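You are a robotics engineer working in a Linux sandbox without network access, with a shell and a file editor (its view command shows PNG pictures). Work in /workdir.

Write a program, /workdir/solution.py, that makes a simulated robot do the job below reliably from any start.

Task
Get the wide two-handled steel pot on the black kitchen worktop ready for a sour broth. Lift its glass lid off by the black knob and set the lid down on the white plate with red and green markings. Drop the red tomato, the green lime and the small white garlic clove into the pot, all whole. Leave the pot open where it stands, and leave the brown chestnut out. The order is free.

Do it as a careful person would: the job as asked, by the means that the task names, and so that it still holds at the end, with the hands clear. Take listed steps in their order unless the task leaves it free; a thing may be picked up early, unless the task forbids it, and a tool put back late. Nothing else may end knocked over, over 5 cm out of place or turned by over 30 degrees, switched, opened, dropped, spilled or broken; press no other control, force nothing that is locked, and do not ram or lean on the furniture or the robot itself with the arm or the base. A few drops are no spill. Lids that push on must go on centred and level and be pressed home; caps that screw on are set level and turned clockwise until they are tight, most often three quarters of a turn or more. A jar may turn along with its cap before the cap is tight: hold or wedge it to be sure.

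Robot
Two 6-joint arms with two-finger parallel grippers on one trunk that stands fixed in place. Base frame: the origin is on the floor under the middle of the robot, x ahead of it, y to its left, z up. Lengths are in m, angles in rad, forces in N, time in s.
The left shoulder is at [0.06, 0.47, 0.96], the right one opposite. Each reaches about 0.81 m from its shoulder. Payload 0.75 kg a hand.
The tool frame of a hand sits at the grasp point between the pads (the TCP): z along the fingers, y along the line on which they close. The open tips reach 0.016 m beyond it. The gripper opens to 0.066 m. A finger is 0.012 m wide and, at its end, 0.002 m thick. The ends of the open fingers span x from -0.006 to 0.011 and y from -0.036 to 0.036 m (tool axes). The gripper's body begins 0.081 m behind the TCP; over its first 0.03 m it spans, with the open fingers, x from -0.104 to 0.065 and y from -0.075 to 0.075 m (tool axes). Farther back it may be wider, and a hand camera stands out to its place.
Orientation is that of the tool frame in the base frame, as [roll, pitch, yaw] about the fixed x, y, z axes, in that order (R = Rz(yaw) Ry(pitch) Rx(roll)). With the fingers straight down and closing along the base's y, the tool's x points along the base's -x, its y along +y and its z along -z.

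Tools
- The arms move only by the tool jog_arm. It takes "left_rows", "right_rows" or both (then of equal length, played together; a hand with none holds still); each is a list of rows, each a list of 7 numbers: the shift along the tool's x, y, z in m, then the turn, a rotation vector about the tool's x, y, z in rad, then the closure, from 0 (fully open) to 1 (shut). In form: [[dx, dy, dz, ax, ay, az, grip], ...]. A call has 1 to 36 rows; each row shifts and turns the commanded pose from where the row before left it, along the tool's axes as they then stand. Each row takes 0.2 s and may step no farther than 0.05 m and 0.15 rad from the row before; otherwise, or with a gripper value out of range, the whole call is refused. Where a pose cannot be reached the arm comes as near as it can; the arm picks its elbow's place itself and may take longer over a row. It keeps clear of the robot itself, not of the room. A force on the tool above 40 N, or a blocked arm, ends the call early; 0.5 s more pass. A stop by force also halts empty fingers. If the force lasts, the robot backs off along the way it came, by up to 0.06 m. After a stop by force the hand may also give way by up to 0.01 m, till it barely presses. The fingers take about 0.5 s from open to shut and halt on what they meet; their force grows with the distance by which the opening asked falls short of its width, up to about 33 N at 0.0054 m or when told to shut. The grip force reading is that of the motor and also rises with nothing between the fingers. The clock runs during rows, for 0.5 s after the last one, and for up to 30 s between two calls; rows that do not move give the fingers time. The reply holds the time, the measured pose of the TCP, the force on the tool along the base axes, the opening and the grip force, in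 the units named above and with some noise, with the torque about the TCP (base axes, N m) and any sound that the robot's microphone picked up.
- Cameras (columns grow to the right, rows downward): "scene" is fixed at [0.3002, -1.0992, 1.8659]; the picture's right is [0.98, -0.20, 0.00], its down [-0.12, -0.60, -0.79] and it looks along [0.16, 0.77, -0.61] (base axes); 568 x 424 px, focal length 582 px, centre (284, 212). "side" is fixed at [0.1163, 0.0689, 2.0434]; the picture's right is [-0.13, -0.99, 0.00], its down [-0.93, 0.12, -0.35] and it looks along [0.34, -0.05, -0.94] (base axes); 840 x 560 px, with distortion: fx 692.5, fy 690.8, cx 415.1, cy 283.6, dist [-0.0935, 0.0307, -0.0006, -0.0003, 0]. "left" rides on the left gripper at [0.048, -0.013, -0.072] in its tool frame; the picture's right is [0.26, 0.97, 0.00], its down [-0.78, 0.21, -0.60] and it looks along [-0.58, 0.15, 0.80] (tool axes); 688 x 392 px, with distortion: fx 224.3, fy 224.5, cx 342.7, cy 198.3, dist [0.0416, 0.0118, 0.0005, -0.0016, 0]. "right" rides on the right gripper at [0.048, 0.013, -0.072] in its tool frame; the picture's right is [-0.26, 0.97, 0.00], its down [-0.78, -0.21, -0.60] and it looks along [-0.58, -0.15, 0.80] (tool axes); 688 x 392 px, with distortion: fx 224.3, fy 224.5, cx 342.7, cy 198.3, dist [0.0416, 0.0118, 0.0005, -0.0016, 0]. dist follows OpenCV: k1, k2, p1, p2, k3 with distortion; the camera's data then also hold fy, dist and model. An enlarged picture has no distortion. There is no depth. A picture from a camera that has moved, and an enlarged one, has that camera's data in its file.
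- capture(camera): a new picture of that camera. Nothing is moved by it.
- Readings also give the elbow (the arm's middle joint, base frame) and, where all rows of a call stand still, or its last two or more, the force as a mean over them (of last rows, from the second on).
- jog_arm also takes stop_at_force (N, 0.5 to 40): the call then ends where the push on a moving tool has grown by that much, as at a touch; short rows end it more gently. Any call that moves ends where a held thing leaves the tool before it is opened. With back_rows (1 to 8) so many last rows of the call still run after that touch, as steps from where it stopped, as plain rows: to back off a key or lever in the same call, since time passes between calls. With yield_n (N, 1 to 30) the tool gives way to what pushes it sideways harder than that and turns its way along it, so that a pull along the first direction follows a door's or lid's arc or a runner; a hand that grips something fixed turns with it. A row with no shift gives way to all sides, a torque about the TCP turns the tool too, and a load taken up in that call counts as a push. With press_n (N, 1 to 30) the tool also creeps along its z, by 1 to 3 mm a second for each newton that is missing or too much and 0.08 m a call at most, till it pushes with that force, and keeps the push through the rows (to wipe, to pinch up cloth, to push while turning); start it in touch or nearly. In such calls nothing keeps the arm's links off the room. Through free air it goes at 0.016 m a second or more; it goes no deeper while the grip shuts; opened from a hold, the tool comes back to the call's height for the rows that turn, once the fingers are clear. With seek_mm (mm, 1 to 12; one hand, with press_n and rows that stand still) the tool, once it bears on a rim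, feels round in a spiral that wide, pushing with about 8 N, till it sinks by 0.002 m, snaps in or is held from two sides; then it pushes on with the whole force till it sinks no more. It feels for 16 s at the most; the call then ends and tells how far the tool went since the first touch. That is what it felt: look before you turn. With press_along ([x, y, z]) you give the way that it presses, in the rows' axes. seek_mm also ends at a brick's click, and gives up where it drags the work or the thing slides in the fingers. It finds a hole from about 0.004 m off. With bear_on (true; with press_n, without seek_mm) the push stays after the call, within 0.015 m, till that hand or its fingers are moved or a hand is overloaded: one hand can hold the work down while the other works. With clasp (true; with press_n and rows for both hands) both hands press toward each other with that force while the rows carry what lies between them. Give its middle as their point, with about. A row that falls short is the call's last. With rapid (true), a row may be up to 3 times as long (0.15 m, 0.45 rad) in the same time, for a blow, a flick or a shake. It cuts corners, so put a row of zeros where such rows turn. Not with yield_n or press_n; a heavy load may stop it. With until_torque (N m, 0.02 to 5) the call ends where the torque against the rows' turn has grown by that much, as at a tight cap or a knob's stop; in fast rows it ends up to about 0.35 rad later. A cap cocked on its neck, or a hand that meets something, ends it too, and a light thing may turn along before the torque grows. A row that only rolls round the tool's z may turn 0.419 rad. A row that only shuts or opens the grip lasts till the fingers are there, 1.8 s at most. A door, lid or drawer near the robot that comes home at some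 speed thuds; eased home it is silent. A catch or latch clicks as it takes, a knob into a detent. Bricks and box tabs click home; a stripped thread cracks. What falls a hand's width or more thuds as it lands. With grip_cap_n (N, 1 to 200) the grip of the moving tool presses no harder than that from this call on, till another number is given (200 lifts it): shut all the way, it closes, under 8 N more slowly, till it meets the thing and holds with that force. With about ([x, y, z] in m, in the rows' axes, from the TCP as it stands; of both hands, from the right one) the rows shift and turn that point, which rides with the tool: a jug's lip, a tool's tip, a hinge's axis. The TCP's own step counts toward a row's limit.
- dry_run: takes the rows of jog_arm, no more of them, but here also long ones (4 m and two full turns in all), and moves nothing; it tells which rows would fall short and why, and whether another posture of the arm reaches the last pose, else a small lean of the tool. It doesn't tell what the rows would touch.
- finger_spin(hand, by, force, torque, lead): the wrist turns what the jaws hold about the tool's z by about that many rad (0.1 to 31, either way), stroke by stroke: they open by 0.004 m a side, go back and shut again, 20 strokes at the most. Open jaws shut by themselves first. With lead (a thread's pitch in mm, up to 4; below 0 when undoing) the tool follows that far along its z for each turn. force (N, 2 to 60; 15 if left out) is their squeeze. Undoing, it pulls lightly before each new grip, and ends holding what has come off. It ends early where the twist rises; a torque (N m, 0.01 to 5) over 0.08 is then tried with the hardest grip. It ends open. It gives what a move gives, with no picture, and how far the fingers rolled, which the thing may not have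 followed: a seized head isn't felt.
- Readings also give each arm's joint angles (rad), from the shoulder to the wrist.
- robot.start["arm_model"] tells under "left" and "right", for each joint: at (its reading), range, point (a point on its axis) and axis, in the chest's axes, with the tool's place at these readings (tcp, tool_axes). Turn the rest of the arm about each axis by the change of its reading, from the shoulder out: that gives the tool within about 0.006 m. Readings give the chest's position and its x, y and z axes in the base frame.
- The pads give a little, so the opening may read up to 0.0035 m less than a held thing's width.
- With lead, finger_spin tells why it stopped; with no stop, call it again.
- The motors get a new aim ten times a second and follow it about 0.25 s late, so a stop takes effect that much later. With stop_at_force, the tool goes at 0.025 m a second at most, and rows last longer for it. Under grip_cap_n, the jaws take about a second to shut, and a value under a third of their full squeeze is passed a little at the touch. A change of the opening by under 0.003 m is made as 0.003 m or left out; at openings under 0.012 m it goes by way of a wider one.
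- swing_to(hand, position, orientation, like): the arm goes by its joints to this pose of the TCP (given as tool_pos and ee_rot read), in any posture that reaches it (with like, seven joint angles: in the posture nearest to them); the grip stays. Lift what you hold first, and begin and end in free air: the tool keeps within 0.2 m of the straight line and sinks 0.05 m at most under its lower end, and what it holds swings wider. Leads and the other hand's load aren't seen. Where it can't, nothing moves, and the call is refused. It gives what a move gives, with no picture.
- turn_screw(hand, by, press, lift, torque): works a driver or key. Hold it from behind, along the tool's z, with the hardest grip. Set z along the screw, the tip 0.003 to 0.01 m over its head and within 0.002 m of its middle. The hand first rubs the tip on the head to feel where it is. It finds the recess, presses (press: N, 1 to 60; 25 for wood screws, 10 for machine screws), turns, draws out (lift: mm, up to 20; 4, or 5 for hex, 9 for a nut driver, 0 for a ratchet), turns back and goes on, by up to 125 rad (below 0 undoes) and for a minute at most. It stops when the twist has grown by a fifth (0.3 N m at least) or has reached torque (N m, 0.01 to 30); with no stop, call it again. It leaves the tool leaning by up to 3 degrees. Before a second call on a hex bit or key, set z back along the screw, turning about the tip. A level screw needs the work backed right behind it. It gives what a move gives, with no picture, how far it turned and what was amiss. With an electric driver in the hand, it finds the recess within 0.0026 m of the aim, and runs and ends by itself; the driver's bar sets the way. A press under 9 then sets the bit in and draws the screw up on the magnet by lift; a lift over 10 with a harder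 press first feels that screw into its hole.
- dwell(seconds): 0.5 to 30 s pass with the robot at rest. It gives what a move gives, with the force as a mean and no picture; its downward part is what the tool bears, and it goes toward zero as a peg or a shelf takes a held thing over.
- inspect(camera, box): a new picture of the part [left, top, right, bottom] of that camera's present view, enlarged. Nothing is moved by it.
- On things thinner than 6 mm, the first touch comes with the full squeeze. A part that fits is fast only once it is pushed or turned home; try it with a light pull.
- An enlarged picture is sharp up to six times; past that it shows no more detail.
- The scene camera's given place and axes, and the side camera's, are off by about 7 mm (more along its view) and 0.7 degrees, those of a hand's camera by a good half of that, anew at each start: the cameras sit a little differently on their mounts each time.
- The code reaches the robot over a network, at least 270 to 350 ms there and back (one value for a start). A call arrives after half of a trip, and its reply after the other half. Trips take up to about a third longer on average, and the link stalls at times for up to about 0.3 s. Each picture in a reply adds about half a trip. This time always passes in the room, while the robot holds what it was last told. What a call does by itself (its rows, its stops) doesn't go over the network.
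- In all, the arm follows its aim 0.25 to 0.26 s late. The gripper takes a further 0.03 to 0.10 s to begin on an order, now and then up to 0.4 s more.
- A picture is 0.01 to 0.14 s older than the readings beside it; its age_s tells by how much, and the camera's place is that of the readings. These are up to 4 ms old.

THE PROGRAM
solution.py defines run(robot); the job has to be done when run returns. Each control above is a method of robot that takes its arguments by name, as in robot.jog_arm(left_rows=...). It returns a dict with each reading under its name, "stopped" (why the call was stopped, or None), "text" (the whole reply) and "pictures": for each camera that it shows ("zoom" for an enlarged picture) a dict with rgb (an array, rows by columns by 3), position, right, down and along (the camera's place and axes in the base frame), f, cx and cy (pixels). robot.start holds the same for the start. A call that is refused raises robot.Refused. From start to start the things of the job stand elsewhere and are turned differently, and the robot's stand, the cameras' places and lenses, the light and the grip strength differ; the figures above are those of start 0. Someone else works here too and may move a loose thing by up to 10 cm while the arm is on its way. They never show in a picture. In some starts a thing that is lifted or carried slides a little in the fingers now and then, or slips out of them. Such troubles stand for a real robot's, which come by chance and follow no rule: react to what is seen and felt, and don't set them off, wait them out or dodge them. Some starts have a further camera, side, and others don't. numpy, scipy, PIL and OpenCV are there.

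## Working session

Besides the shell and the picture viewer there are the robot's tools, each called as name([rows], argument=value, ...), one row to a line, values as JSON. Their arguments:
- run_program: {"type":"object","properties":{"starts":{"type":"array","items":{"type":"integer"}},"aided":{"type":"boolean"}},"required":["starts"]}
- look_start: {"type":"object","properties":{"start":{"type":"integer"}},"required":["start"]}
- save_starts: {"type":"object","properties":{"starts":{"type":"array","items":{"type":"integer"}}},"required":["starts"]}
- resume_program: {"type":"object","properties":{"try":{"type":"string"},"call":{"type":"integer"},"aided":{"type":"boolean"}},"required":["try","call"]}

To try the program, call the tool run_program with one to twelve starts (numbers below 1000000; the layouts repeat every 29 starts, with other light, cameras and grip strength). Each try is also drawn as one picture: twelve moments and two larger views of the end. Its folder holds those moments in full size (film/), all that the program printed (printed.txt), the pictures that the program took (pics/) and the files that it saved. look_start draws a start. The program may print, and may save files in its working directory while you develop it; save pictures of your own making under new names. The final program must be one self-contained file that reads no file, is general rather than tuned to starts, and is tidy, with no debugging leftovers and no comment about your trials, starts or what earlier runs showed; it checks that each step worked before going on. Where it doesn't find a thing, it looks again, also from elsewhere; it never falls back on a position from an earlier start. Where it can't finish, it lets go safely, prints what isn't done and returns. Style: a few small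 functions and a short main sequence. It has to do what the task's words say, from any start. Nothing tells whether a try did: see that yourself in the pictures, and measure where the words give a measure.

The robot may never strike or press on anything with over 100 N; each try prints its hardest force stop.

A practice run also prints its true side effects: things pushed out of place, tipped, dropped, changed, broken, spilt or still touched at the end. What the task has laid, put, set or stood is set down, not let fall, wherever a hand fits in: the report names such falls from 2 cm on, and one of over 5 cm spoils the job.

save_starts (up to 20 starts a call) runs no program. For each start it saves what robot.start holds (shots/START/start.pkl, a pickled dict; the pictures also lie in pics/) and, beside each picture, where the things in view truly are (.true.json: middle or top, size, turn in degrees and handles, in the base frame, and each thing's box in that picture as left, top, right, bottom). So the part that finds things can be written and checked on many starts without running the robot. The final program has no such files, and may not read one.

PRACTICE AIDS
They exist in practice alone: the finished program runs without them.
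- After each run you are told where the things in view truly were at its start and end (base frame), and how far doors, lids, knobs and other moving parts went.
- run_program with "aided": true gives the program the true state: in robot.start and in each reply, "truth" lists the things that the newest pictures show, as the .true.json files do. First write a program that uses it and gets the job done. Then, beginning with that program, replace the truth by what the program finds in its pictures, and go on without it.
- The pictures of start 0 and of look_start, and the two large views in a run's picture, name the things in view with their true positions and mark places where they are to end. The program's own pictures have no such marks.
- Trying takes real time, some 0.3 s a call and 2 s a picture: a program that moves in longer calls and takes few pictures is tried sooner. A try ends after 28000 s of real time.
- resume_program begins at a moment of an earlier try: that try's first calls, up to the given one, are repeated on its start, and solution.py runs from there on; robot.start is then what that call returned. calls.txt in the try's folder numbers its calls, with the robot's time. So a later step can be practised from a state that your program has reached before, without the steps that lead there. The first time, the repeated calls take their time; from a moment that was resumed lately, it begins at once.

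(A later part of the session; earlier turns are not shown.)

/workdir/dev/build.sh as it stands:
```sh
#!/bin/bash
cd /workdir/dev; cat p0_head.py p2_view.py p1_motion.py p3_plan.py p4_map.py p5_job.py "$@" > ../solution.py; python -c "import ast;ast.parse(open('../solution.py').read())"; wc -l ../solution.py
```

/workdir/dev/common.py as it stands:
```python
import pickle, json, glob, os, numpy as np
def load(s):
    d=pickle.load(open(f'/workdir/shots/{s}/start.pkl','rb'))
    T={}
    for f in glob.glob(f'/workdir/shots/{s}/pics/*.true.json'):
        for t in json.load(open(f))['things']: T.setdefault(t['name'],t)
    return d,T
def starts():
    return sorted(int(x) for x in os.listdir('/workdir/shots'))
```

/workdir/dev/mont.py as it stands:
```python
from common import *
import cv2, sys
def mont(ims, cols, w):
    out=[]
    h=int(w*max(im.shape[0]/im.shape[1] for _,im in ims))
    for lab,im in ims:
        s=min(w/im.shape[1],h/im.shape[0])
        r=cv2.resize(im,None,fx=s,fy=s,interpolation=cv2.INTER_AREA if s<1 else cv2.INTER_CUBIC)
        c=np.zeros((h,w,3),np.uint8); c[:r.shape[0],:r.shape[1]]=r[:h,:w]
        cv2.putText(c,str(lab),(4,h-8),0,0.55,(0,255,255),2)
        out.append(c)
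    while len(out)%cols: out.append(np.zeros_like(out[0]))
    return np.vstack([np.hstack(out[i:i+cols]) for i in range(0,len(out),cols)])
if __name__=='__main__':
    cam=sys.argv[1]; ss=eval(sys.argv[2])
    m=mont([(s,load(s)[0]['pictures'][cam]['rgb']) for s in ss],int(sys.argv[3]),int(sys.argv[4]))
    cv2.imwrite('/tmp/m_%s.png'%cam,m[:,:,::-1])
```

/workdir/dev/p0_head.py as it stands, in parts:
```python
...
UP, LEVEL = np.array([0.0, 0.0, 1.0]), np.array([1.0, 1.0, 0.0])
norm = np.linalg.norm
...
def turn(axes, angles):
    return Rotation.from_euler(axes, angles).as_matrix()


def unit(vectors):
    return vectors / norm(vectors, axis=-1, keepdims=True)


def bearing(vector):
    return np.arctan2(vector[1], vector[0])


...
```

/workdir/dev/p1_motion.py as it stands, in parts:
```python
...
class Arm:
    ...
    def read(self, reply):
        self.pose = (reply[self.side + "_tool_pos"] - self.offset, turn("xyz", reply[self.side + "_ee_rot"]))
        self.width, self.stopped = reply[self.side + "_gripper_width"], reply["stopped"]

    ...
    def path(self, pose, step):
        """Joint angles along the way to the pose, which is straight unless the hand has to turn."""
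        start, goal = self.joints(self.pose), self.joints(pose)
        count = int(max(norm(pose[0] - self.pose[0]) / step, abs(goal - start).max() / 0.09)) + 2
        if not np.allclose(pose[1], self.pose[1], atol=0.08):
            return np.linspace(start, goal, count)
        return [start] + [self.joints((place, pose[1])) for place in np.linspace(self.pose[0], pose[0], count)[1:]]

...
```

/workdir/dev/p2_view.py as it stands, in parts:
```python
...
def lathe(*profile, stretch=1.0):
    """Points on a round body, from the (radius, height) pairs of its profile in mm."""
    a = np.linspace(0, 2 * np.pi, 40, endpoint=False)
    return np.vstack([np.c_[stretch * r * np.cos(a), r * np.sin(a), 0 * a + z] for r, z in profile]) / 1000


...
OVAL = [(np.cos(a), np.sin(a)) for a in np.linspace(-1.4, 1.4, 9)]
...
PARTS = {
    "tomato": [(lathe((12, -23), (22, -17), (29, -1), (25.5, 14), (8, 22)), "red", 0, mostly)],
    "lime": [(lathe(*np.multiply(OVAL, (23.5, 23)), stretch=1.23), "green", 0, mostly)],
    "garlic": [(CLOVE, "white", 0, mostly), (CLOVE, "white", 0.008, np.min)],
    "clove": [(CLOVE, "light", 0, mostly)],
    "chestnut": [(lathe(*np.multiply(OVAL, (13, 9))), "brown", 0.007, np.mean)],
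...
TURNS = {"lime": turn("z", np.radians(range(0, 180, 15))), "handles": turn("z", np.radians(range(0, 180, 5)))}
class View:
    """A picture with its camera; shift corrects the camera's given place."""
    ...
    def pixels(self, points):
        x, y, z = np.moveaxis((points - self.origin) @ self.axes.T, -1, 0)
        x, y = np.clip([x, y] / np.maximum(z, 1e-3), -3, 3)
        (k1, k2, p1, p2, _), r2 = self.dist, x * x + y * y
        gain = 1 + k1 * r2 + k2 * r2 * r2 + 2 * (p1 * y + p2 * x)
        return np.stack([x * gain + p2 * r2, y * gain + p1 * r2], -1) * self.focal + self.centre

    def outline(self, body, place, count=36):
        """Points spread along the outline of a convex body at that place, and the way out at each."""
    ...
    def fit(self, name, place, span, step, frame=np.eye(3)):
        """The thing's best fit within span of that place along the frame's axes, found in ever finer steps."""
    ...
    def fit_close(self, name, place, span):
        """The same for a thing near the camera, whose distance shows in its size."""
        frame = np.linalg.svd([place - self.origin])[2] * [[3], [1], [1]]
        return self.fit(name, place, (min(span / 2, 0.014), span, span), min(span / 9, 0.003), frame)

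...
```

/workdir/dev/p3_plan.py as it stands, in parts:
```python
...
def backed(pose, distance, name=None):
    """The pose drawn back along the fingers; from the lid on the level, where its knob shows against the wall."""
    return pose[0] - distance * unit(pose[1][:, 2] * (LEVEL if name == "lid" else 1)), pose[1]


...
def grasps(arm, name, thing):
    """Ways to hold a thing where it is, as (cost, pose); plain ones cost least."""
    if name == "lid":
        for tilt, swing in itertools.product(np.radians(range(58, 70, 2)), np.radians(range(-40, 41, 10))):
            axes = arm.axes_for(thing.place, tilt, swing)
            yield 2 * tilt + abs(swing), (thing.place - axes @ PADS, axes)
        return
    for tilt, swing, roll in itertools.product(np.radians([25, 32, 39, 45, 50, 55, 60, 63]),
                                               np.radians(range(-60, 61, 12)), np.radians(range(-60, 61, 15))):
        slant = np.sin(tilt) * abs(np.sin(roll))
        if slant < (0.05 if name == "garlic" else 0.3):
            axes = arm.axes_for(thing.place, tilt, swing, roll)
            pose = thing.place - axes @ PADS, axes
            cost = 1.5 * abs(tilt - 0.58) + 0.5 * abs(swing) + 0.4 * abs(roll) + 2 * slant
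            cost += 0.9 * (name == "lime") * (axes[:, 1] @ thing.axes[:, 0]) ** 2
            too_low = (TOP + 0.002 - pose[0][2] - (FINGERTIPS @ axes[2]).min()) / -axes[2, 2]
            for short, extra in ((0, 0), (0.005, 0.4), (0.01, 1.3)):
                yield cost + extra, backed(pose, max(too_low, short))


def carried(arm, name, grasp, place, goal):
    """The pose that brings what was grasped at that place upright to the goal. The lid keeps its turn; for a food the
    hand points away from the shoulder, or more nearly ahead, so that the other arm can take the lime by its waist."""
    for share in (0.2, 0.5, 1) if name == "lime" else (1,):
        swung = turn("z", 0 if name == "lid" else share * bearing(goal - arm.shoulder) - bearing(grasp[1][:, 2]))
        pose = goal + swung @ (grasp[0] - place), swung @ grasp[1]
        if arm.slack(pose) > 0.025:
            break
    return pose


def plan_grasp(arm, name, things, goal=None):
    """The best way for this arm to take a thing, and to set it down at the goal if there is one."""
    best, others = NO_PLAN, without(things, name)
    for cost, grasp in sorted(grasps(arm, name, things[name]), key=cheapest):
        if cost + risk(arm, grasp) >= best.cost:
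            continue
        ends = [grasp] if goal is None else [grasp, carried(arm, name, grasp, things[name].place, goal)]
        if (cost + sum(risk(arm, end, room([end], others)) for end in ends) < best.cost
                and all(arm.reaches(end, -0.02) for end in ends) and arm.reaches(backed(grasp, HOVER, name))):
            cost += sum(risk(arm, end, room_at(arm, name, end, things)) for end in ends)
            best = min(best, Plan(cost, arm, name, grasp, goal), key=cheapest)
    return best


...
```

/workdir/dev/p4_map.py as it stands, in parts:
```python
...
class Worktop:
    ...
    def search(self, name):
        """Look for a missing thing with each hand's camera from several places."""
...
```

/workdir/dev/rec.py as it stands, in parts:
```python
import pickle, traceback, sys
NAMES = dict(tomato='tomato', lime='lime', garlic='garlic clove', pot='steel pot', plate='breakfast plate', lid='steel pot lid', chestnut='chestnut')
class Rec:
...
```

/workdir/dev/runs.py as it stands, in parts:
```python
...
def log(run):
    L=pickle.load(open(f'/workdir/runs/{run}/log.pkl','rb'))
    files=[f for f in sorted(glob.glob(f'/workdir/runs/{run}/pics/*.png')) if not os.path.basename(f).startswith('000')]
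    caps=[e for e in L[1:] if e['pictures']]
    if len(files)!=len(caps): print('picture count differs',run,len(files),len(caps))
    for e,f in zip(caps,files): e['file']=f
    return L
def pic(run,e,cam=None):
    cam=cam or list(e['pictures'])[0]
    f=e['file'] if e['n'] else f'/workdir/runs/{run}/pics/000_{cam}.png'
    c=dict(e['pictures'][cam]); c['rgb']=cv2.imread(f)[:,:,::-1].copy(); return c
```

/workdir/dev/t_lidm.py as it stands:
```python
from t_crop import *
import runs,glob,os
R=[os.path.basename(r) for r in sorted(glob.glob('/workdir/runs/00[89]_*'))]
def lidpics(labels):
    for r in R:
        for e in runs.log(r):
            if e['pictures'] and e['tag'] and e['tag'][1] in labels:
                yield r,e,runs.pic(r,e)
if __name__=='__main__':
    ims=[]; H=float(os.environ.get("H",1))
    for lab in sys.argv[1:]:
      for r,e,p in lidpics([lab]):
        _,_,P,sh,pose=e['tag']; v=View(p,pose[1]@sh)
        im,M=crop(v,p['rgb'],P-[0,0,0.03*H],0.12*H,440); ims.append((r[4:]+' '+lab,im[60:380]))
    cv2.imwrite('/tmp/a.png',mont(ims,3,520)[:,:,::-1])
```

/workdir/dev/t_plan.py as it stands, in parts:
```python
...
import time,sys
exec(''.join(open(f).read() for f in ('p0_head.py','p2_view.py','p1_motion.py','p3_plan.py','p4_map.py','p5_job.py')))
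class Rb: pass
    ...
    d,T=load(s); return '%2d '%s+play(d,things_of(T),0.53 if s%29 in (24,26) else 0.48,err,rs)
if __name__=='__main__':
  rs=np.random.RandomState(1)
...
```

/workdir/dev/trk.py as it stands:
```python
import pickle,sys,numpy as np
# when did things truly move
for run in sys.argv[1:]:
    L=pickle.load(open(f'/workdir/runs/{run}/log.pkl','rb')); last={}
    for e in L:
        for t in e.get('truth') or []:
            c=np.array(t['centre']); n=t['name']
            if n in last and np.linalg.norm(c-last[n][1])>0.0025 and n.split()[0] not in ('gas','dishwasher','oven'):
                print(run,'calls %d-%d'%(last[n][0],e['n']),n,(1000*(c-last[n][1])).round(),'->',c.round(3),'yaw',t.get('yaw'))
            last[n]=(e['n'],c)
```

```bash
cd /workdir/dev; cat > t_rad.py <<'E'
import re,sys,glob,numpy as np
from collections import defaultdict
res=defaultdict(list)
for f in sorted(glob.glob('/workdir/runs/01[0-9]_*/notes.txt')):
    L=open(f).read().split('\n'); side=None; k=0
    for i,l in enumerate(L):
        if 'STEP' in l: side='left' if ' left ' in l else 'right'; k=0; tilt=re.search(r'tilt (\d+)',l).group(1)
        m=re.search(r"LOOK (\w+) (\[.*?\]) score (\S+) range (\S+) from guess (\[.*?\]) \('from truth', (\[.*?\])",l)
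        if m and 'offset' in L[i+1]:
            k+=1; off=np.array(eval(L[i+1].split('offset')[1])); place=np.array(eval(m.group(2))); g=np.array(eval(m.group(5))); t=np.array(eval(m.group(6)))
            e=t+off-g; u=place-np.array([.06,.47 if side=='left' else -.47,0]); u[2]=0; u/=np.linalg.norm(u)
            if k==1: row=[]
            row.append(e@u)
            if k==3: res[m.group(1)].append((f.split('/')[3],side[0],tilt,np.round(row,1).tolist(),round(e[2],1),m.group(3)))
for n,r in res.items():
    a=np.array([x[3] for x in r]); print(n,len(r),'mean',a.mean(0).round(1),'sd',a.std(0).round(1))
    for x in r: print('    ',*x)
E
python t_rad.py; python - <<'E'
from common import *
for s in (0,1,24,29,53): d,T=load(s); print({k:T[k].get('size') for k in ('lime','tomato','garlic clove')})
E
```

```text
knob 7 mean [-2.5 -1.8 -1.5] sd [3.7 1.5 1. ]
     011_start22 r 58 [-7.8, -2.5, -1.0] 3.5 0.41
     011_start25 r 68 [4.0, -2.3, -2.7] 6.3 0.45
     011_start26 r 58 [-2.3, -0.8, -0.8] 0.9 0.44
     012_start18 r 66 [-1.6, -3.4, -3.4] -0.2 0.43
     012_start22 r 58 [-6.7, -2.9, -1.5] 3.4 0.39
     012_start24 r 58 [-0.0, 1.3, -0.7] -4.2 0.35
     012_start26 r 58 [-3.3, -1.9, -0.7] 0.7 0.43
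lime 12 mean [-3.9 -3.8 -3.2] sd [2.4 1.9 2.4]
     011_start22 r 50 [-1.0, -0.2, -2.1] 4.9 0.43
     011_start25 l 32 [-3.9, -3.9, -4.0] 1.9 0.58
     011_start26 l 39 [-4.5, -5.4, -5.4] 3.3 0.61
     011_start26 r 39 [-3.3, -3.5, -2.9] 1.3 0.50
     012_start18 l 32 [-1.7, -1.6, -1.2] -0.4 0.63
     012_start22 r 50 [-2.0, -3.8, -3.0] 5.1 0.44
     012_start24 l 39 [-5.1, -3.7, -0.2] -1.3 0.54
     012_start24 r 55 [-7.5, -6.8, -8.6] 4.4 0.44
     012_start24 l 45 [-7.0, -4.7, -4.0] 1.6 0.59
     012_start24 r 50 [-5.9, -4.4, -1.5] 5.0 0.49
     012_start26 l 45 [-6.1, -6.3, -5.6] 3.8 0.61
     012_start26 r 50 [0.7, -1.1, -0.3] 0.1 0.48
clove 11 mean [-0.7  0.3  1. ] sd [3.9 2.5 2.3]
     011_start22 l 32 [-7.0, -2.7, -1.5] 1.8 0.66
     011_start22 r 39 [1.1, 4.1, 4.5] 2.7 0.60
     011_start25 l 32 [-1.3, 0.2, 1.1] 0.6 0.67
     011_start26 l 32 [-1.8, -1.7, -1.2] 1.7 0.62
     012_start18 l 32 [-0.6, 0.3, 1.7] -0.6 0.68
     012_start22 l 32 [-5.2, -1.3, -1.6] 2.1 0.66
     012_start22 r 32 [1.2, 2.3, 3.8] 2.7 0.63
     012_start24 l 39 [-0.5, 0.7, 1.4] 0.3 0.63
     012_start24 r 50 [9.1, 5.4, 4.6] 2.0 0.45
     012_start26 l 39 [-1.0, -2.5, -1.5] 1.8 0.55
     012_start26 r 45 [-1.7, -1.1, -0.5] 0.8 0.45
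tomato 8 mean [ 0.4  0.2 -0.1] sd [2.5 1.5 1.2]
     011_start22 r 60 [2.9, 1.0, -0.2] 6.8 0.34
     011_start25 l 32 [-2.6, -1.8, -0.5] 4.9 0.50
     011_start26 l 50 [-0.9, -0.8, -1.4] 6.7 0.53
     012_start18 l 32 [-3.8, 2.0, 0.6] 1.4 0.50
     012_start22 r 63 [1.7, -0.8, -1.3] 6.4 0.37
     012_start24 l 45 [2.2, -0.2, -0.0] 2.7 0.42
     012_start24 r 55 [3.8, 3.0, 2.5] 5.4 0.42
     012_start26 r 55 [-0.4, -0.4, -0.4] 3.7 0.38
{'lime': [0.059, 0.048, 0.046], 'tomato': [0.058, 0.058, 0.049], 'garlic clove': [0.018, 0.018, 0.022]}
{'lime': [0.059, 0.048, 0.046], 'tomato': [0.058, 0.058, 0.049], 'garlic clove': [0.018, 0.018, 0.022]}
{'lime': [0.059, 0.048, 0.046], 'tomato': [0.058, 0.058, 0.049], 'garlic clove': [0.018, 0.018, 0.022]}
{'lime': [0.059, 0.048, 0.046], 'tomato': [0.058, 0.058, 0.049], 'garlic clove': [0.018, 0.018, 0.022]}
{'lime': [0.059, 0.048, 0.046], 'tomato': [0.058, 0.058, 0.049], 'garlic clove': [0.018, 0.018, 0.022]}
```

```bash
cd /workdir/dev; cat runs.py; cat t_k4.py | head -40
```

```text
import pickle, cv2, numpy as np, glob, os
from mont import mont
def log(run):
    L=pickle.load(open(f'/workdir/runs/{run}/log.pkl','rb'))
    files=[f for f in sorted(glob.glob(f'/workdir/runs/{run}/pics/*.png')) if not os.path.basename(f).startswith('000')]
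    caps=[e for e in L[1:] if e['pictures']]
    if len(files)!=len(caps): print('picture count differs',run,len(files),len(caps))
    for e,f in zip(caps,files): e['file']=f
    return L
def pic(run,e,cam=None):
    cam=cam or list(e['pictures'])[0]
    f=e['file'] if e['n'] else f'/workdir/runs/{run}/pics/000_{cam}.png'
    c=dict(e['pictures'][cam]); c['rgb']=cv2.imread(f)[:,:,::-1].copy(); return c
from t_lidm import *
def either(s,axis): return abs(s).mean(axis)
def chiefly(s,axis): return np.maximum(s,-0.6*s).mean(axis)
def signed(s,axis): return s.mean(axis)
del TURNS['knob']
def fit(self,name,place,span,step,frame):
    span=np.array(span)
    while step>0.0003:
        places=place+lattice(*zip(-span,span),step=step)@frame
        thing=self.match(name,places,np.eye(3),0.8*step)
        place,span,step=thing.place,np.minimum(span,2*step),step/2
    return thing
DATA={lab:[(e['tag'],p) for r,e,p in lidpics([lab])] for lab in ('level 0.120','level 0.060','level 0.035')}
np.set_printoptions(linewidth=200,suppress=True)
for var in sys.argv[1:]:
  pool=dict(m=mostly,e=either,c=chiefly)[var[0]]; sh_={'d':'dark','l':'lin'}[var[1]]; g=dict(d=0,l=0.4)[var[1]]
  PARTS['knob']=[(lathe((7.5+g,-9-g/2),(21+g,-3.3-g/2),(19.5+g,4.2+g)),sh_,0,pool),(lathe((7.5+g,-23.7-g/2),(7.5+g,-9)),sh_,0,pool)]
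  rs=np.random.RandomState(0)
  for lab,span,step in [('level 0.120',0.04,0.003),('level 0.060',0.018,0.002),('level 0.035',0.012,0.0015)]:
    E=[];t0=time.time()
    for (_,_,P,sh,pose),p in DATA[lab]:
        v=View(p,pose[1]@sh); im=cv2.GaussianBlur(p['rgb'].astype(np.float32),(0,0),0.7).max(2); im=-im/(cv2.GaussianBlur(im,(0,0),8)+15); v.shades['lin']=(im,im)
        u=unit((P-v.origin)*LEVEL); sd=np.cross(UP,u)
        t=fit(v,'knob',P,(0.005,.03,.03),0.002,np.linalg.svd([P-v.origin])[2]*[[3],[1],[1]]); ray=unit(t.place-v.origin); P0=v.origin+ray*norm(P-v.origin)
        row=[]
        for k in range(3):
            gs=P0+rs.uniform(-1,1,3)*span*0.3+(k-1)*span*0.8*ray
            t=fit(v,'knob',gs,(span/2,span,span),step,np.linalg.svd([gs-v.origin])[2]*[[3],[1],[1]])
            d=t.place-P0; row.append((t.score,1000*d@ray,1000*norm(d-ray*(d@ray))))
        f=max(fit(v,'knob',gs,(span/2,span,span),step,np.linalg.svd([gs-v.origin])[2]*[[3],[1],[1]]).score for gs in [P0+sd*(span+0.035),P0-sd*(span+0.035)])
        row=np.array(row); E.append((row[:,0].min(),f,row[:,1].min(),row[:,1].max(),row[:,2].max()))
    E=np.array(E); print(var,lab,'%.1fs'%((time.time()-t0)/54),'score',E[:,0].round(2),'false',E[:,1].round(2)); print('      range min',E[:,2].round(),'max',E[:,3].round(),'lat',E[:,4].max().round())
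```

```bash
cd /workdir/dev; export OMP_NUM_THREADS=1; cat > t_lime.py <<'E'
from runs import *
import sys
exec(''.join(open(f).read() for f in ('p0_head.py','p2_view.py')))
np.set_printoptions(linewidth=200,suppress=True)
def looks(name,pat='01[1-9]_*'):
    for d in sorted(glob.glob('/workdir/runs/'+pat)):
        run=os.path.basename(d); L=log(run); truth={}
        for e in L:
            for t in e.get('truth') or []: truth[t['name']]=t
            if e.get('tag') and e['tag'][1]==name and e['pictures']:
                side,_,place,sh,pose,off=e['tag']; yield run,e,side,place,off,View(pic(run,e),pose[1]@sh-off),truth[dict(garlic='garlic clove',lid='steel pot lid').get(name,name)],pic(run,e)['rgb']
def draw(v,rgb,name,t,z=5,h=70):
    c=v.pixels(t.place); x0,y0=int(c[0])-h,int(c[1])-h
    im=cv2.warpAffine(rgb,np.float32([[z,0,-x0*z+(z-1)/2],[0,z,-y0*z+(z-1)/2]]),(2*h*z,2*h*z),flags=cv2.INTER_CUBIC)
    for body,*_ in PARTS[name]:
        for p in v.pixels(v.outline(body@t.axes.T,t.place)[0]+t.place): cv2.circle(im,tuple(int(q) for q in ((p-[x0,y0])*z+(z-1)/2)),2,(255,0,255),-1)
    return im
if __name__=='__main__':
    ims=[]
    for run,e,side,place,off,v,T,rgb in looks('lime'):
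        if norm(place-v.origin)<0.135:
            t=v.fit_close('lime',place,0.012); u=unit((place-[.06,.47 if side=='left' else -.47,0])*LEVEL)
            err=(t.place+off-T['centre'])@u*1000; yaw=np.degrees(bearing(t.axes[:,0]))
            im=draw(v,rgb,'lime',t,z=2,h=80); cv2.putText(im,'%s %.1f yaw %.0f/%.0f'%(run[4:],err,yaw,T['yaw']%180),(4,16),0,0.5,(255,255,0),1); ims.append(im)
    ims+= [0*ims[0]]*(-len(ims)%4)
    cv2.imwrite('/tmp/m.png',np.vstack([np.hstack(ims[i:i+4]) for i in range(0,len(ims),4)])[:,:,::-1])
E
python t_lime.py
```

```text
(no output)
```

View /tmp/m.png

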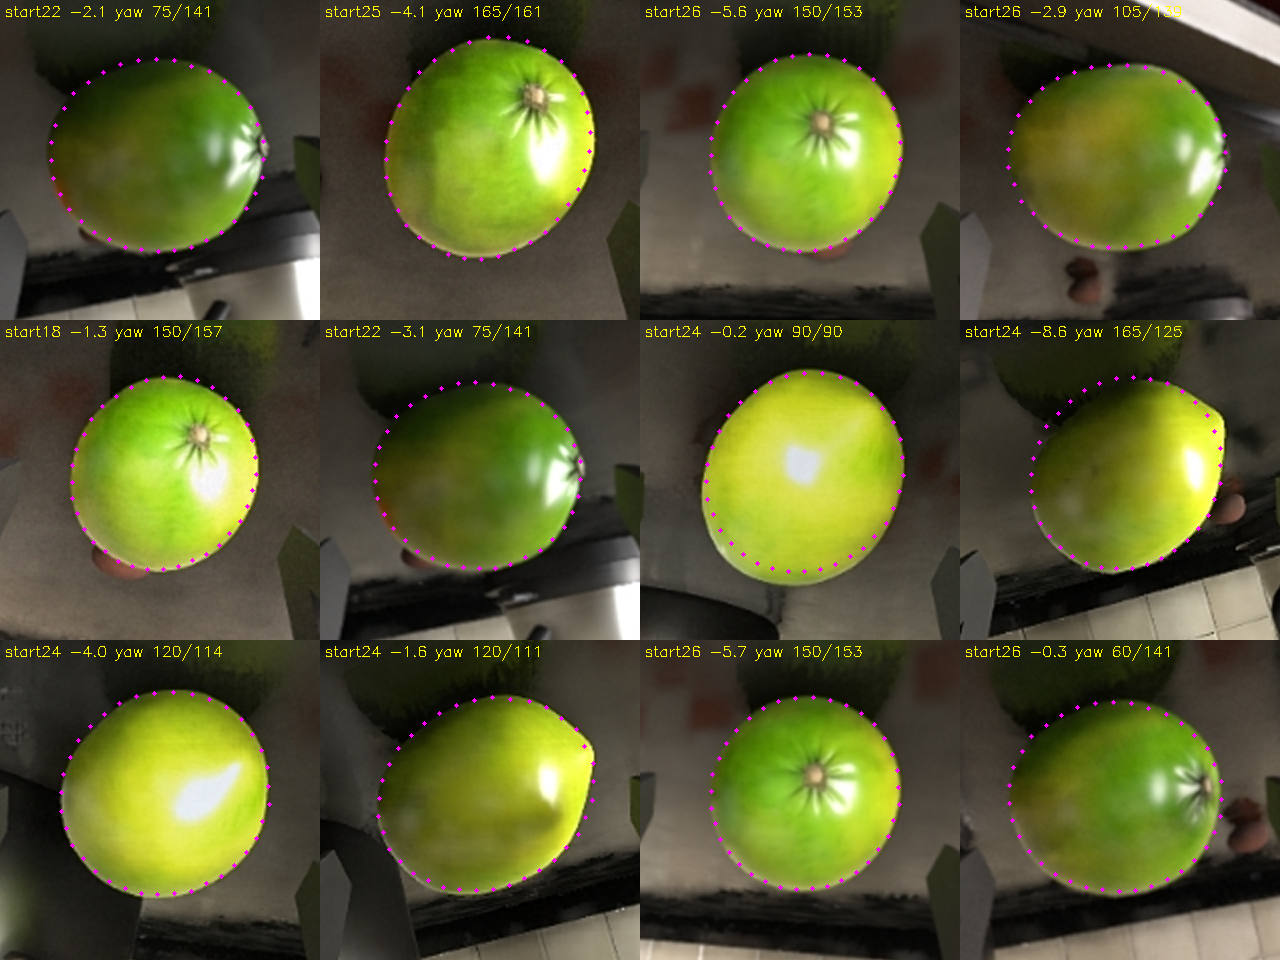

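```bash
cd /workdir/dev; export OMP_NUM_THREADS=1; cat > t_lime2.py <<'E'
from t_lime import *
D=[x for x in looks('lime')]
full=TURNS['lime']
for lab,body,known in [('old',lathe(*np.multiply(OVAL,(23.5,23)),stretch=1.23),0),('big',lathe(*np.multiply(OVAL,(24.3,23.5)),stretch=1.21),0),('big yaw',lathe(*np.multiply(OVAL,(24.3,23.5)),stretch=1.21),1),('big 1.15',lathe(*np.multiply(OVAL,(24.6,23.7)),stretch=1.16),0)]:
    PARTS['lime']=[(body,'green',0,mostly)]; E=[]
    for run,e,side,place,off,v,T,rgb in D:
        r=norm(place-v.origin)
        if r<0.135:
            TURNS['lime']=[turn('z',np.radians(T['yaw']))] if known else full
            t=v.fit_close('lime',place,0.012); u=unit((place-[.06,.47 if side=='left' else -.47,0])*LEVEL)
            E.append(((t.place+off-T['centre'])@u*1000,t.score))
    E=np.array(E); print(lab,E[:,0].round(),E[:,0].mean().round(1),E[:,0].std().round(1),E[:,1].mean().round(3))
# yaw from fixed cameras
from common import *
PARTS['lime']=[(lathe(*np.multiply(OVAL,(24.3,23.5)),stretch=1.21),'green',0,mostly)]; TURNS['lime']=full
for cam in ('side','scene'):
    E=[]
    for s in range(0,58,2):
        d,T=load(s); v=View(d['pictures'][cam]); t=v.fit('lime',np.array(T['lime']['centre']),(0.05,0.05,0),0.008)
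        E.append((np.degrees(bearing(t.axes[:,0]))-T['lime']['yaw']+90)%180-90)
    print(cam,np.round(E))
E
python t_lime2.py
```

```text
old [-2. -4. -6. -3. -1. -3. -0. -9. -4. -2. -6. -0.] -3.3 2.4 0.528
big [ 1. -2. -3. -1.  1. -0. -0. -7. -1.  4. -3.  2.] -0.7 2.7 0.527
big yaw [ 5. -2. -3. -0.  1.  1. -0.  2. -0.  3. -3.  0.] 0.3 2.2 0.506
big 1.15 [ 1. -2. -2. -2.  1.  0.  0. -7. -1. -1. -3.  1.] -1.2 2.3 0.532
side [11.  1.  6.  3. -6. -9. 11.  6. 15. -7.  2. -6.  0. -3. -3.  2.  0. -1. 11.  5. -2.  2.  0.  0.  0.  6.  7.  4. 11.]
scene [ 11.  16.   6.   3.   9.   6.  11.   6.   0.  -7.   2.   9.   0.  12.  -3.   2.   0.  -1.  11.   5. -47. -13.   0.   0.   0.   6.   7.   4.  11.]
```

```bash
cd /workdir/dev; python - <<'E'
def sub(f,a,b):
    s=open(f).read(); assert s.count(a)>=1,(f,a,s.count(a)); open(f,'w').write(s.replace(a,b))
s=open('p3_plan.py').read()
a=s.index("def carried("); b=s.index("def plan_grasp(")
s=s[:a]+'''def carried(arm, name, grasp, place, goal):
    """The pose that brings what was grasped at that place upright to the goal; a food with the arm straight behind it."""
    swung = turn("z", 0 if name == "lid" else bearing(goal - arm.shoulder) - bearing(grasp[1][:, 2]))
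    return goal + swung @ (grasp[0] - place), swung @ grasp[1]


'''+s[b:]
open('p3_plan.py','w').write(s)
sub('p3_plan.py','''            for short, extra in ((0, 0), (0.005, 0.4), (0.01, 1.3)):
                yield cost + extra, backed(pose, max(too_low, short))
''','''            for short, extra in ((0, 0), (0.005, 0.4), (0.01, 1.3))[:1 if name == "garlic" else 3]:
                yield cost + extra, backed(pose, max(too_low, short - 0.003 * (name == "lime")))
''')
sub('p2_view.py','(23.5, 23)), stretch=1.23)','(24.4, 23.6)), stretch=1.19)')
E
./build.sh rec.py; cat > dropside.py <<'E'
def DROP_SIDE(robot): return True
E
./build.sh rec.py dropside.py
```

```text
804 ../solution.py
805 ../solution.py
```

run_program(starts=[8,17,15,53,6,19], aided=true)

```text
start 8: the program ran to its end; ended at 383 s after 126 calls; force stops 3, the hardest at 40 N; side effects: none; picture: runs/013_start8/film.png
truly, at the start (base frame, m): steel pot lid middle [0.656, -0.101, 1.028], turned -77.0 degrees; breakfast plate middle [0.59, -0.35, 0.931], turned -90.0 degrees; tomato middle [0.557, 0.093, 0.944], turned 74.0 degrees; steel pot middle [0.656, -0.101, 0.962], turned 13.0 degrees; lime middle [0.525, 0.196, 0.943], turned -129.0 degrees; garlic clove middle [0.637, 0.253, 0.931], turned -75.0 degrees
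truly, at the end (base frame, m): steel pot lid middle [0.59, -0.346, 0.966], turned -77.0 degrees; breakfast plate middle [0.59, -0.35, 0.931], turned -90.0 degrees; tomato middle [0.637, -0.158, 0.952], turned -38.0 degrees; steel pot middle [0.656, -0.101, 0.962], turned 13.0 degrees; lime middle [0.641, -0.102, 0.947], turned -86.0 degrees; garlic clove middle [0.608, -0.06, 0.931], turned -149.0 degrees; dishwasher program dial middle [0.5, 0.459, 0.812], turned to 0.0 degrees (shut 0.0, open 240.0)
truly, parts that move: dishwasher program dial turns from 0 (shut) to 240 (open) degrees: 0 at the start, 0 to 0 on the way, 0 at the end; kitchen top drawer slides from 0 (shut) to 410 (open) mm: 0 at the start, 0 to 0 on the way, 0 at the end; kettle switch turns from 0 (shut) to 14 (open) degrees: 0 at the start, 0 to 0 on the way, 0 at the end
[call 42 stopped: stopped in row 2 (left hand): the force on the tool passed its limit at 40 N (the readings]
[call 43 stopped: stopped in row 2 (left hand): the force on the tool passed its limit at 40 N (the readings]
[call 44 stopped: stopped in row 2 (left hand): the force on the tool passed its limit at 40 N (the readings]
liR gaL toL toR liL liR calls 126 pictures 42 time 382.6 no side

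start 17: the program ran to its end; ended at 465 s after 161 calls; force stops 3, the hardest at 40 N; side effects: none; picture: runs/013_start17/film.png
truly, at the start (base frame, m): steel pot lid middle [0.686, -0.144, 1.028], turned -99.0 degrees; breakfast plate middle [0.615, -0.419, 0.931], turned -85.0 degrees; tomato middle [0.57, 0.105, 0.944], turned 70.0 degrees; steel pot middle [0.686, -0.144, 0.962], turned -9.0 degrees; lime middle [0.56, 0.19, 0.943], turned -90.0 degrees; garlic clove middle [0.606, 0.301, 0.931], turned 131.0 degrees
truly, at the end (base frame, m): steel pot lid middle [0.61, -0.41, 0.966], turned -98.0 degrees; breakfast plate middle [0.615, -0.419, 0.931], turned -84.0 degrees; tomato middle [0.744, -0.131, 0.95], turned -169.0 degrees; steel pot middle [0.685, -0.145, 0.962], turned -9.0 degrees; lime middle [0.621, -0.15, 0.949], turned -131.0 degrees; garlic clove middle [0.675, -0.208, 0.931], turned -98.0 degrees; dishwasher program dial middle [0.5, 0.359, 0.812], turned to 0.0 degrees (shut 0.0, open 240.0); gas hob front left knob middle [0.605, 0.725, 0.94], turned to 0.0 degrees (shut 0.0, open 160.0)
truly, parts that move: dishwasher program dial turns from 0 (shut) to 240 (open) degrees: 0 at the start, 0 to 0 on the way, 0 at the end; gas hob front left knob turns from 0 (shut) to 160 (open) degrees: 0 at the start, 0 to 0 on the way, 0 at the end; kitchen top drawer slides from 0 (shut) to 410 (open) mm: 0 at the start, 0 to 0 on the way, 0 at the end; kettle switch turns from 0 (shut) to 14 (open) degrees: 0 at the start, 0 to 0 on the way, 0 at the end; gas hob back left knob turns from 0 (shut) to 160 (open) degrees: 0 at the start, 0 to 0 on the way, 0 at the end; dishwasher start button slides from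 0 (shut) to 2 (open) mm: -0 at the start, -0 to -0 on the way, -0 at the end; dishwasher power button slides from 0 (shut) to 2 (open) mm: -0 at the start, -0 to -0 on the way, -0 at the end
[call 18 stopped: stopped in row 3 (right hand): the force on the tool passed its limit at 40 N (the reading]
Trouble: the tomato is not where it was seen
[call 132 stopped: stopped in row 8 (left hand): the force on the tool passed its limit at 40 N (the readings]
[call 133 stopped: stopped in row 1 (left hand): the force on the tool passed its limit at 40 N (the readings]
liR toL gaL gaR liL liR toL toR calls 161 pictures 51 time 464.6 no side

start 15: the program ran to its end; ended at 291 s after 107 calls; force stops 0; side effects: none; picture: runs/013_start15/film.png
truly, at the start (base frame, m): steel pot lid middle [0.662, -0.104, 1.028], turned 85.0 degrees; breakfast plate middle [0.607, -0.326, 0.931], turned -178.0 degrees; tomato middle [0.511, 0.098, 0.944], turned -110.0 degrees; steel pot middle [0.662, -0.104, 0.962], turned 175.0 degrees; lime middle [0.629, 0.16, 0.943], turned -180.0 degrees; garlic clove middle [0.512, 0.372, 0.931], turned -86.0 degrees; dishwasher power button middle [0.509, 0.422, 0.806], slid to -0.0 (shut 0.0, open 0.002); dishwasher program dial middle [0.5, 0.359, 0.812], turned to 0.0 degrees (shut 0.0, open 240.0)
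truly, at the end (base frame, m): steel pot lid middle [0.605, -0.315, 0.966], turned 84.0 degrees; breakfast plate middle [0.607, -0.326, 0.931], turned -178.0 degrees; tomato middle [0.67, -0.162, 0.952], turned 142.0 degrees; steel pot middle [0.662, -0.104, 0.962], turned 175.0 degrees; lime middle [0.634, -0.045, 0.946], turned -171.0 degrees; garlic clove middle [0.597, -0.052, 0.931], turned -113.0 degrees; dishwasher program dial middle [0.5, 0.359, 0.812], turned to 0.0 degrees (shut 0.0, open 240.0); gas hob front left knob middle [0.605, 0.725, 0.94], turned to 0.0 degrees (shut 0.0, open 160.0)
truly, parts that move: dishwasher power button slides from 0 (shut) to 2 (open) mm: -0 at the start, -0 to -0 on the way, -0 at the end; dishwasher program dial turns from 0 (shut) to 240 (open) degrees: 0 at the start, 0 to 0 on the way, 0 at the end; gas hob front left knob turns from 0 (shut) to 160 (open) degrees: 0 at the start, 0 to 0 on the way, 0 at the end; kitchen top drawer slides from 0 (shut) to 410 (open) mm: 0 at the start, 0 to 0 on the way, 0 at the end; kettle switch turns from 0 (shut) to 14 (open) degrees: 0 at the start, 0 to 0 on the way, 0 at the end; gas hob back left knob turns from 0 (shut) to 160 (open) degrees: 0 at the start, 0 to 0 on the way, 0 at the end; oven temperature dial turns from 0 (shut) to 260 (open) degrees: 0 at the start, 0 to 0 on the way, 0 at the end
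liR toR gaL liL liR calls 107 pictures 37 time 290.5 no side

start 53: the program ran to its end; ended at 450 s after 142 calls; force stops 1, the hardest at 40 N; side effects: none; picture: runs/013_start53/film.png
truly, at the start (base frame, m): steel pot lid middle [0.656, -0.126, 1.028], turned 3.0 degrees; breakfast plate middle [0.665, -0.417, 0.931], turned 155.0 degrees; tomato middle [0.673, 0.111, 0.944], turned 34.0 degrees; steel pot middle [0.656, -0.126, 0.962], turned 93.0 degrees; lime middle [0.61, 0.217, 0.943], turned -90.0 degrees; garlic clove middle [0.655, 0.374, 0.931], turned 141.0 degrees
truly, at the end (base frame, m): steel pot lid middle [0.674, -0.421, 0.966], turned 0.0 degrees; breakfast plate middle [0.665, -0.417, 0.931], turned 155.0 degrees; tomato middle [0.596, -0.121, 0.95], turned 120.0 degrees; steel pot middle [0.656, -0.126, 0.962], turned 92.0 degrees; lime middle [0.651, -0.132, 0.947], turned -47.0 degrees; garlic clove middle [0.735, -0.147, 0.931], turned 8.0 degrees; gas hob front left knob middle [0.655, 0.675, 0.94], turned to 0.0 degrees (shut 0.0, open 160.0); dishwasher power button middle [0.559, 0.372, 0.806], slid to -0.0 (shut 0.0, open 0.002); dishwasher program dial middle [0.55, 0.309, 0.812], turned to 0.0 degrees (shut 0.0, open 240.0)
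truly, parts that move: gas hob front left knob turns from 0 (shut) to 160 (open) degrees: 0 at the start, 0 to 0 on the way, 0 at the end; dishwasher power button slides from 0 (shut) to 2 (open) mm: -0 at the start, -0 to -0 on the way, -0 at the end; dishwasher program dial turns from 0 (shut) to 240 (open) degrees: 0 at the start, 0 to 0 on the way, 0 at the end; kitchen top drawer slides from 0 (shut) to 410 (open) mm: 0 at the start, 0 to 0 on the way, 0 at the end; kettle switch turns from 0 (shut) to 14 (open) degrees: 0 at the start, 0 to 0 on the way, 0 at the end; gas hob back left knob turns from 0 (shut) to 160 (open) degrees: 0 at the start, 0 to 0 on the way, 0 at the end; oven temperature dial turns from 0 (shut) to 260 (open) degrees: 0 at the start, 0 to 0 on the way, 0 at the end; gas hob back right knob turns from 0 (shut) to 160 (open) degrees: 0 at the start, 0 to 0 on the way, 0 at the end
[call 77 stopped: stopped in row 6 (left hand): the force on the tool passed its limit at 40 N (the readings]
liR gaL gaR toL toR liL liR calls 142 pictures 47 time 449.5 no side

start 6: the program ran to its end; ended at 246 s after 103 calls; force stops 0; side effects: none; picture: runs/013_start6/film.png
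truly, at the start (base frame, m): steel pot lid middle [0.585, -0.148, 1.028], turned -90.0 degrees; breakfast plate middle [0.59, -0.358, 0.931], turned -90.0 degrees; tomato middle [0.581, 0.057, 0.944], turned -101.0 degrees; steel pot middle [0.585, -0.148, 0.962], turned 0.0 degrees; lime middle [0.535, 0.209, 0.943], turned 147.0 degrees; garlic clove middle [0.498, 0.347, 0.931], turned -134.0 degrees; dishwasher program dial middle [0.5, 0.459, 0.812], turned to 0.0 degrees (shut 0.0, open 240.0); dishwasher power button middle [0.509, 0.522, 0.806], slid to -0.0 (shut 0.0, open 0.002)
truly, at the end (base frame, m): steel pot lid middle [0.584, -0.361, 0.966], turned -90.0 degrees; breakfast plate middle [0.59, -0.358, 0.931], turned -90.0 degrees; tomato middle [0.618, -0.182, 0.948], turned -155.0 degrees; steel pot middle [0.585, -0.148, 0.962], turned 0.0 degrees; lime middle [0.632, -0.107, 0.946], turned 89.0 degrees; garlic clove middle [0.534, -0.114, 0.931], turned 19.0 degrees; dishwasher program dial middle [0.5, 0.459, 0.812], turned to 0.0 degrees (shut 0.0, open 240.0)
truly, parts that move: dishwasher program dial turns from 0 (shut) to 240 (open) degrees: 0 at the start, 0 to 0 on the way, 0 at the end; dishwasher power button slides from 0 (shut) to 2 (open) mm: -0 at the start, -0 to -0 on the way, -0 at the end; kitchen top drawer slides from 0 (shut) to 410 (open) mm: 0 at the start, 0 to 0 on the way, 0 at the end; kettle switch turns from 0 (shut) to 14 (open) degrees: 0 at the start, 0 to 0 on the way, 0 at the end; dishwasher start button slides from 0 (shut) to 2 (open) mm: -0 at the start, -0 to -0 on the way, -0 at the end
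liR toL gaL liL liL calls 103 pictures 37 time 245.3 no side

start 19: the program ran to its end; ended at 192 s after 85 calls; force stops 0; side effects: none; picture: runs/013_start19/film.png
truly, at the start (base frame, m): steel pot lid middle [0.602, 0.02, 1.028], turned 115.0 degrees; breakfast plate middle [0.578, -0.272, 0.931], turned -15.0 degrees; tomato middle [0.577, 0.227, 0.944], turned 164.0 degrees; steel pot middle [0.602, 0.02, 0.962], turned -155.0 degrees; lime middle [0.56, 0.33, 0.943], turned -90.0 degrees; garlic clove middle [0.645, 0.462, 0.931], turned -160.0 degrees; dishwasher start button middle [0.509, 0.177, 0.806], slid to -0.0 (shut 0.0, open 0.002)
truly, at the end (base frame, m): steel pot lid middle [0.575, -0.266, 0.966], turned 115.0 degrees; breakfast plate middle [0.577, -0.272, 0.931], turned -17.0 degrees; tomato middle [0.583, 0.04, 0.948], turned 128.0 degrees; steel pot middle [0.602, 0.02, 0.962], turned -155.0 degrees; lime middle [0.608, -0.04, 0.946], turned 129.0 degrees; garlic clove middle [0.595, -0.003, 0.932], turned -151.0 degrees; dishwasher program dial middle [0.5, 0.459, 0.812], turned to 0.0 degrees (shut 0.0, open 240.0)
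truly, parts that move: dishwasher start button slides from 0 (shut) to 2 (open) mm: -0 at the start, -0 to -0 on the way, -0 at the end; dishwasher program dial turns from 0 (shut) to 240 (open) degrees: 0 at the start, 0 to 0 on the way, 0 at the end; dishwasher power button slides from 0 (shut) to 2 (open) mm: -0 at the start, -0 to -0 on the way, -0 at the end; kitchen top drawer slides from 0 (shut) to 410 (open) mm: 0 at the start, 0 to 0 on the way, 0 at the end; kettle switch turns from 0 (shut) to 14 (open) degrees: 0 at the start, 0 to 0 on the way, 0 at the end; gas hob front left knob turns from 0 (shut) to 160 (open) degrees: 0 at the start, 0 to 0 on the way, 0 at the end; gas hob back left knob turns from 0 (shut) to 160 (open) degrees: 0 at the start, 0 to 0 on the way, 0 at the end; gas hob back right knob turns from 0 (shut) to 160 (open) degrees: 0 at the start, 0 to 0 on the way, 0 at the end
liR toL liL gaL calls 85 pictures 32 time 191.3 no side
```

```bash
cd /workdir/runs; f(){ grep -v -e "  see" -e "says:" -e "offset" $1/notes.txt | awk -F'[][]' -v a=$2 -v b=$3 '$2>=a && $2<=b' | cut -c1-135; echo; }; f 013_start8 26 52; grep -h -e STEP 013_start6/notes.txt; grep -h "see pot" 013_start6/notes.txt | tail -8; f 013_start17 126 140; cd ../dev; python trk.py 013_start8 013_start17 013_start53 013_start19| grep -e "steel pot \[" -e plate; python trk.py 013_start17 | grep tomato | head -3; python trk.py 013_start8 | grep garlic
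```

```text
[26] STEP left garlic goal None tilt 32 bend 1.07 room 0.025 front 0.482 cpu 25.6
[27]   move l travel [0.57, 0.29, 1.12] err [-2.0, 2.3, 5.2] bend 0.90 sag [6, 6, 9, -10, 0, -2] w 0.0661
[28]   move l travel [0.57, 0.29, 1.042] err [-0.9, 0.5, -1.1] bend 1.20 sag [5, 1, 21, -6, -11, 0] w 0.0661
[30] LOOK clove [0.632, 0.256, 0.925] score 0.71 range 0.214 from guess [-2.6, -11.3, -1.8] ('from truth', [-5.2, 2.6, -1.8])
[31]   move l settle [0.6, 0.279, 0.991] err [2.2, -2.7, 1.4] bend 1.12 sag [3, 15, -8, -9, 12, -1] w 0.0661
[32] LOOK clove [0.639, 0.266, 0.925] score 0.68 range 0.159 from guess [4.4, -0.4, -1.8] ('from truth', [1.8, 13.5, -1.8])
[33]   move l settle [0.614, 0.274, 0.968] err [-1.6, -1.3, -1.7] bend 1.11 sag [4, 11, 4, -24, 0, 17] w 0.0661
[34] LOOK clove [0.635, 0.267, 0.928] score 0.63 range 0.131 from guess [0.4, -0.0, 0.5] ('from truth', [-2.2, 13.9, 0.5])
[35]   move l settle [0.63, 0.268, 0.94] err [1.5, 1.0, 0.7] bend 1.03 sag [3, 14, -2, -11, 3, 9] w 0.0661
[36] GRIP left 1.0 w 0.0165 [0.634, 0.27, 0.941]
[37]   move l settle [0.63, 0.268, 1.06] err [-0.3, 2.3, -4.0] bend 0.70 sag [10, 9, 17, -23, -8, 14] w 0.0165
[38]   move l carry [0.608, -0.042, 1.06] err [-3.4, -5.1, 3.4] bend 0.45 sag [2, 20, -15, -25, 18, 19] w 0.0165
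[40]   move l settle [0.618, -0.052, 1.035] err [1.4, 0.8, -0.4] bend 0.36 sag [3, 23, -20, -9, 18, 2] w 0.0165
[41] GRIP left 0.0 w 0.0661 [0.62, -0.051, 1.034]
[42] STOP stopped in row 2 (left hand): the force on the tool passed its limit at 40 N (the readings are from after the stop); the comm
[43] STOP stopped in row 2 (left hand): the force on the tool passed its limit at 40 N (the readings are from after the stop); the comm
[44] STOP stopped in row 2 (left hand): the force on the tool passed its limit at 40 N (the readings are from after the stop); the comm
[45]   move l move_thing [0.608, -0.042, 1.06] err [0.7, 0.1, -15.5] bend 0.50 sag [3, 35, -5, -3, 14, -4] w 0.0661
[46]   move l travel [0.593, -0.027, 1.12] err [2.1, -1.1, 1.7] bend 0.45 sag [5, 49, -32, -13, 19, 10] w 0.0661
[47]   move l travel [0.378, 0.482, 1.173] err [-11.0, 1.3, -0.9] bend 1.86 sag [4, -2, 13, -1, -1, -6] w 0.0661
[48] STEP left tomato goal [0.542, 0.08, 0.943] tilt 25 bend 0.74 room 0.026 front 0.482 cpu 26.4
[49]   move l travel [0.511, 0.141, 1.12] err [1.5, 3.2, -2.0] bend 0.49 sag [7, 12, 22, -3, -9, -6] w 0.0661
[50]   move l travel [0.517, 0.136, 1.053] err [2.2, -2.3, 0.8] bend 0.75 sag [7, 29, -8, -4, 6, 1] w 0.0661
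[52] LOOK tomato [0.55, 0.11, 0.947] score 0.54 range 0.192 from guess [-5.9, 2.8, 4.1] ('from truth', [-7.4, 17.0, 4.1])

[6] STEP right lid goal [0.586, -0.346, 0.989] tilt 58 bend 1.23 room 0.034 front 0.470 cpu 0.0
[26] STEP left tomato goal None tilt 32 bend 0.63 room 0.035 front 0.470 cpu 0.8
[46] STEP left garlic goal None tilt 32 bend 1.80 room 0.030 front 0.470 cpu 5.8
[65] STEP left lime goal [0.53, 0.06, 0.943] tilt 32 bend 1.38 room 0.032 front 0.470 cpu 11.0
[84] STEP left lime goal None tilt 32 bend 0.91 room 0.032 front 0.470 cpu 0.2
[49]   see pot ([0.582, -0.141, 1.005], 0.42, [-3.3, 7.4, 0.0]) 
[59]   see pot ([0.582, -0.143, 1.005], 0.42, [-3.3, 4.9, 0.0]) 
[65]   see pot ([0.582, -0.141, 1.005], 0.42, [-3.3, 7.4, 0.0]) 
[68]   see pot ([0.582, -0.141, 1.005], 0.41, [-3.3, 7.4, 0.0]) 
[84]   see pot ([0.582, -0.141, 1.005], 0.42, [-3.3, 7.4, 0.0]) 
[87]   see pot ([0.582, -0.141, 1.005], 0.42, [-3.3, 7.4, 0.0]) 
[97]   see pot ([0.582, -0.143, 1.005], 0.43, [-3.3, 4.9, 0.0]) 
[103]   see pot ([0.582, -0.141, 1.005], 0.39, [-3.3, 7.4, 0.0]) 
[126] LOOK tomato [0.604, 0.115, 0.944] score 0.50 range 0.142 from guess [-0.1, -1.0, 0.5] ('from truth', [-16.1, -5.1, 0.5])
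[127]   move l settle [0.588, 0.126, 0.971] err [0.4, -0.2, 0.3] bend 0.92 sag [6, 15, 12, -16, -3, 4] w 0.0658
[128] LOOK tomato [0.607, 0.113, 0.939] score 0.49 range 0.121 from guess [2.8, -2.6, -3.9] ('from truth', [-13.3, -6.7, -3.9])
[129]   move l settle [0.606, 0.115, 0.945] err [1.3, 2.1, -0.7] bend 0.81 sag [9, 13, 17, -14, -10, 16] w 0.0658
[130] GRIP left 1.0 w 0.0497 [0.609, 0.116, 0.945]
[131]   move l settle [0.599, 0.119, 1.06] err [-0.7, 1.2, -6.9] bend 0.48 sag [11, 15, 31, -19, -10, 1] w 0.0495
[132] STOP stopped in row 8 (left hand): the force on the tool passed its limit at 40 N (the readings are from after the stop); the com
[133] STOP stopped in row 1 (left hand): the force on the tool passed its limit at 40 N (the readings are from after the stop); the com
[134]   move l move_thing [0.52, 0.02, 1.06] err [1.0, -0.7, -4.3] bend 0.48 sag [11, 25, 24, -16, -7, -6] w 0.0495
[135]   move l settle [0.522, 0.018, 0.965] err [-1.3, -3.2, 0.5] bend 0.82 sag [6, 26, 24, -15, -15, -7] w 0.0495
[136]   move l set_down [0.522, 0.018, 0.939] err [0.4, -2.8, 5.3] bend 0.86 sag [2, 27, 7, -10, -6, -2] w 0.0497
[137] GRIP left 0.0 w 0.0654 [0.523, 0.016, 0.94]
[138]   move l set_down [0.52, 0.02, 1.06] err [-0.7, 1.5, -3.5] bend 0.49 sag [6, 25, 19, -22, -5, -11] w 0.0657
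[139]   move l travel [0.495, 0.045, 1.12] err [2.2, 1.5, 1.6] bend 0.49 sag [12, 19, 28, -27, -18, -4] w 0.0657
[140]   move l travel [0.364, 0.472, 1.172] err [-5.2, 2.6, 6.3] bend 1.81 sag [11, 1, 21, -8, -3, -3] w 0.0657

013_start17 calls 32-33 tomato [50. 15.  0.] -> [0.62  0.12  0.944] yaw 66.0
013_start17 calls 129-130 tomato [3. 2. 1.] -> [0.623 0.122 0.945] yaw 68.0
013_start17 calls 130-131 tomato [-12.   3. 108.] -> [0.611 0.125 1.053] yaw 68.0
013_start8 calls 36-37 garlic clove [ -5.   2. 115.] -> [0.633 0.256 1.047] yaw -74.0
013_start8 calls 37-38 garlic clove [ -26. -324.   15.] -> [ 0.607 -0.068  1.062] yaw -105.0
013_start8 calls 39-40 garlic clove [ 15.  -4. -29.] -> [ 0.622 -0.072  1.033] yaw -105.0
013_start8 calls 40-41 garlic clove [ -14.   12. -102.] -> [ 0.608 -0.06   0.931] yaw -149.0
```

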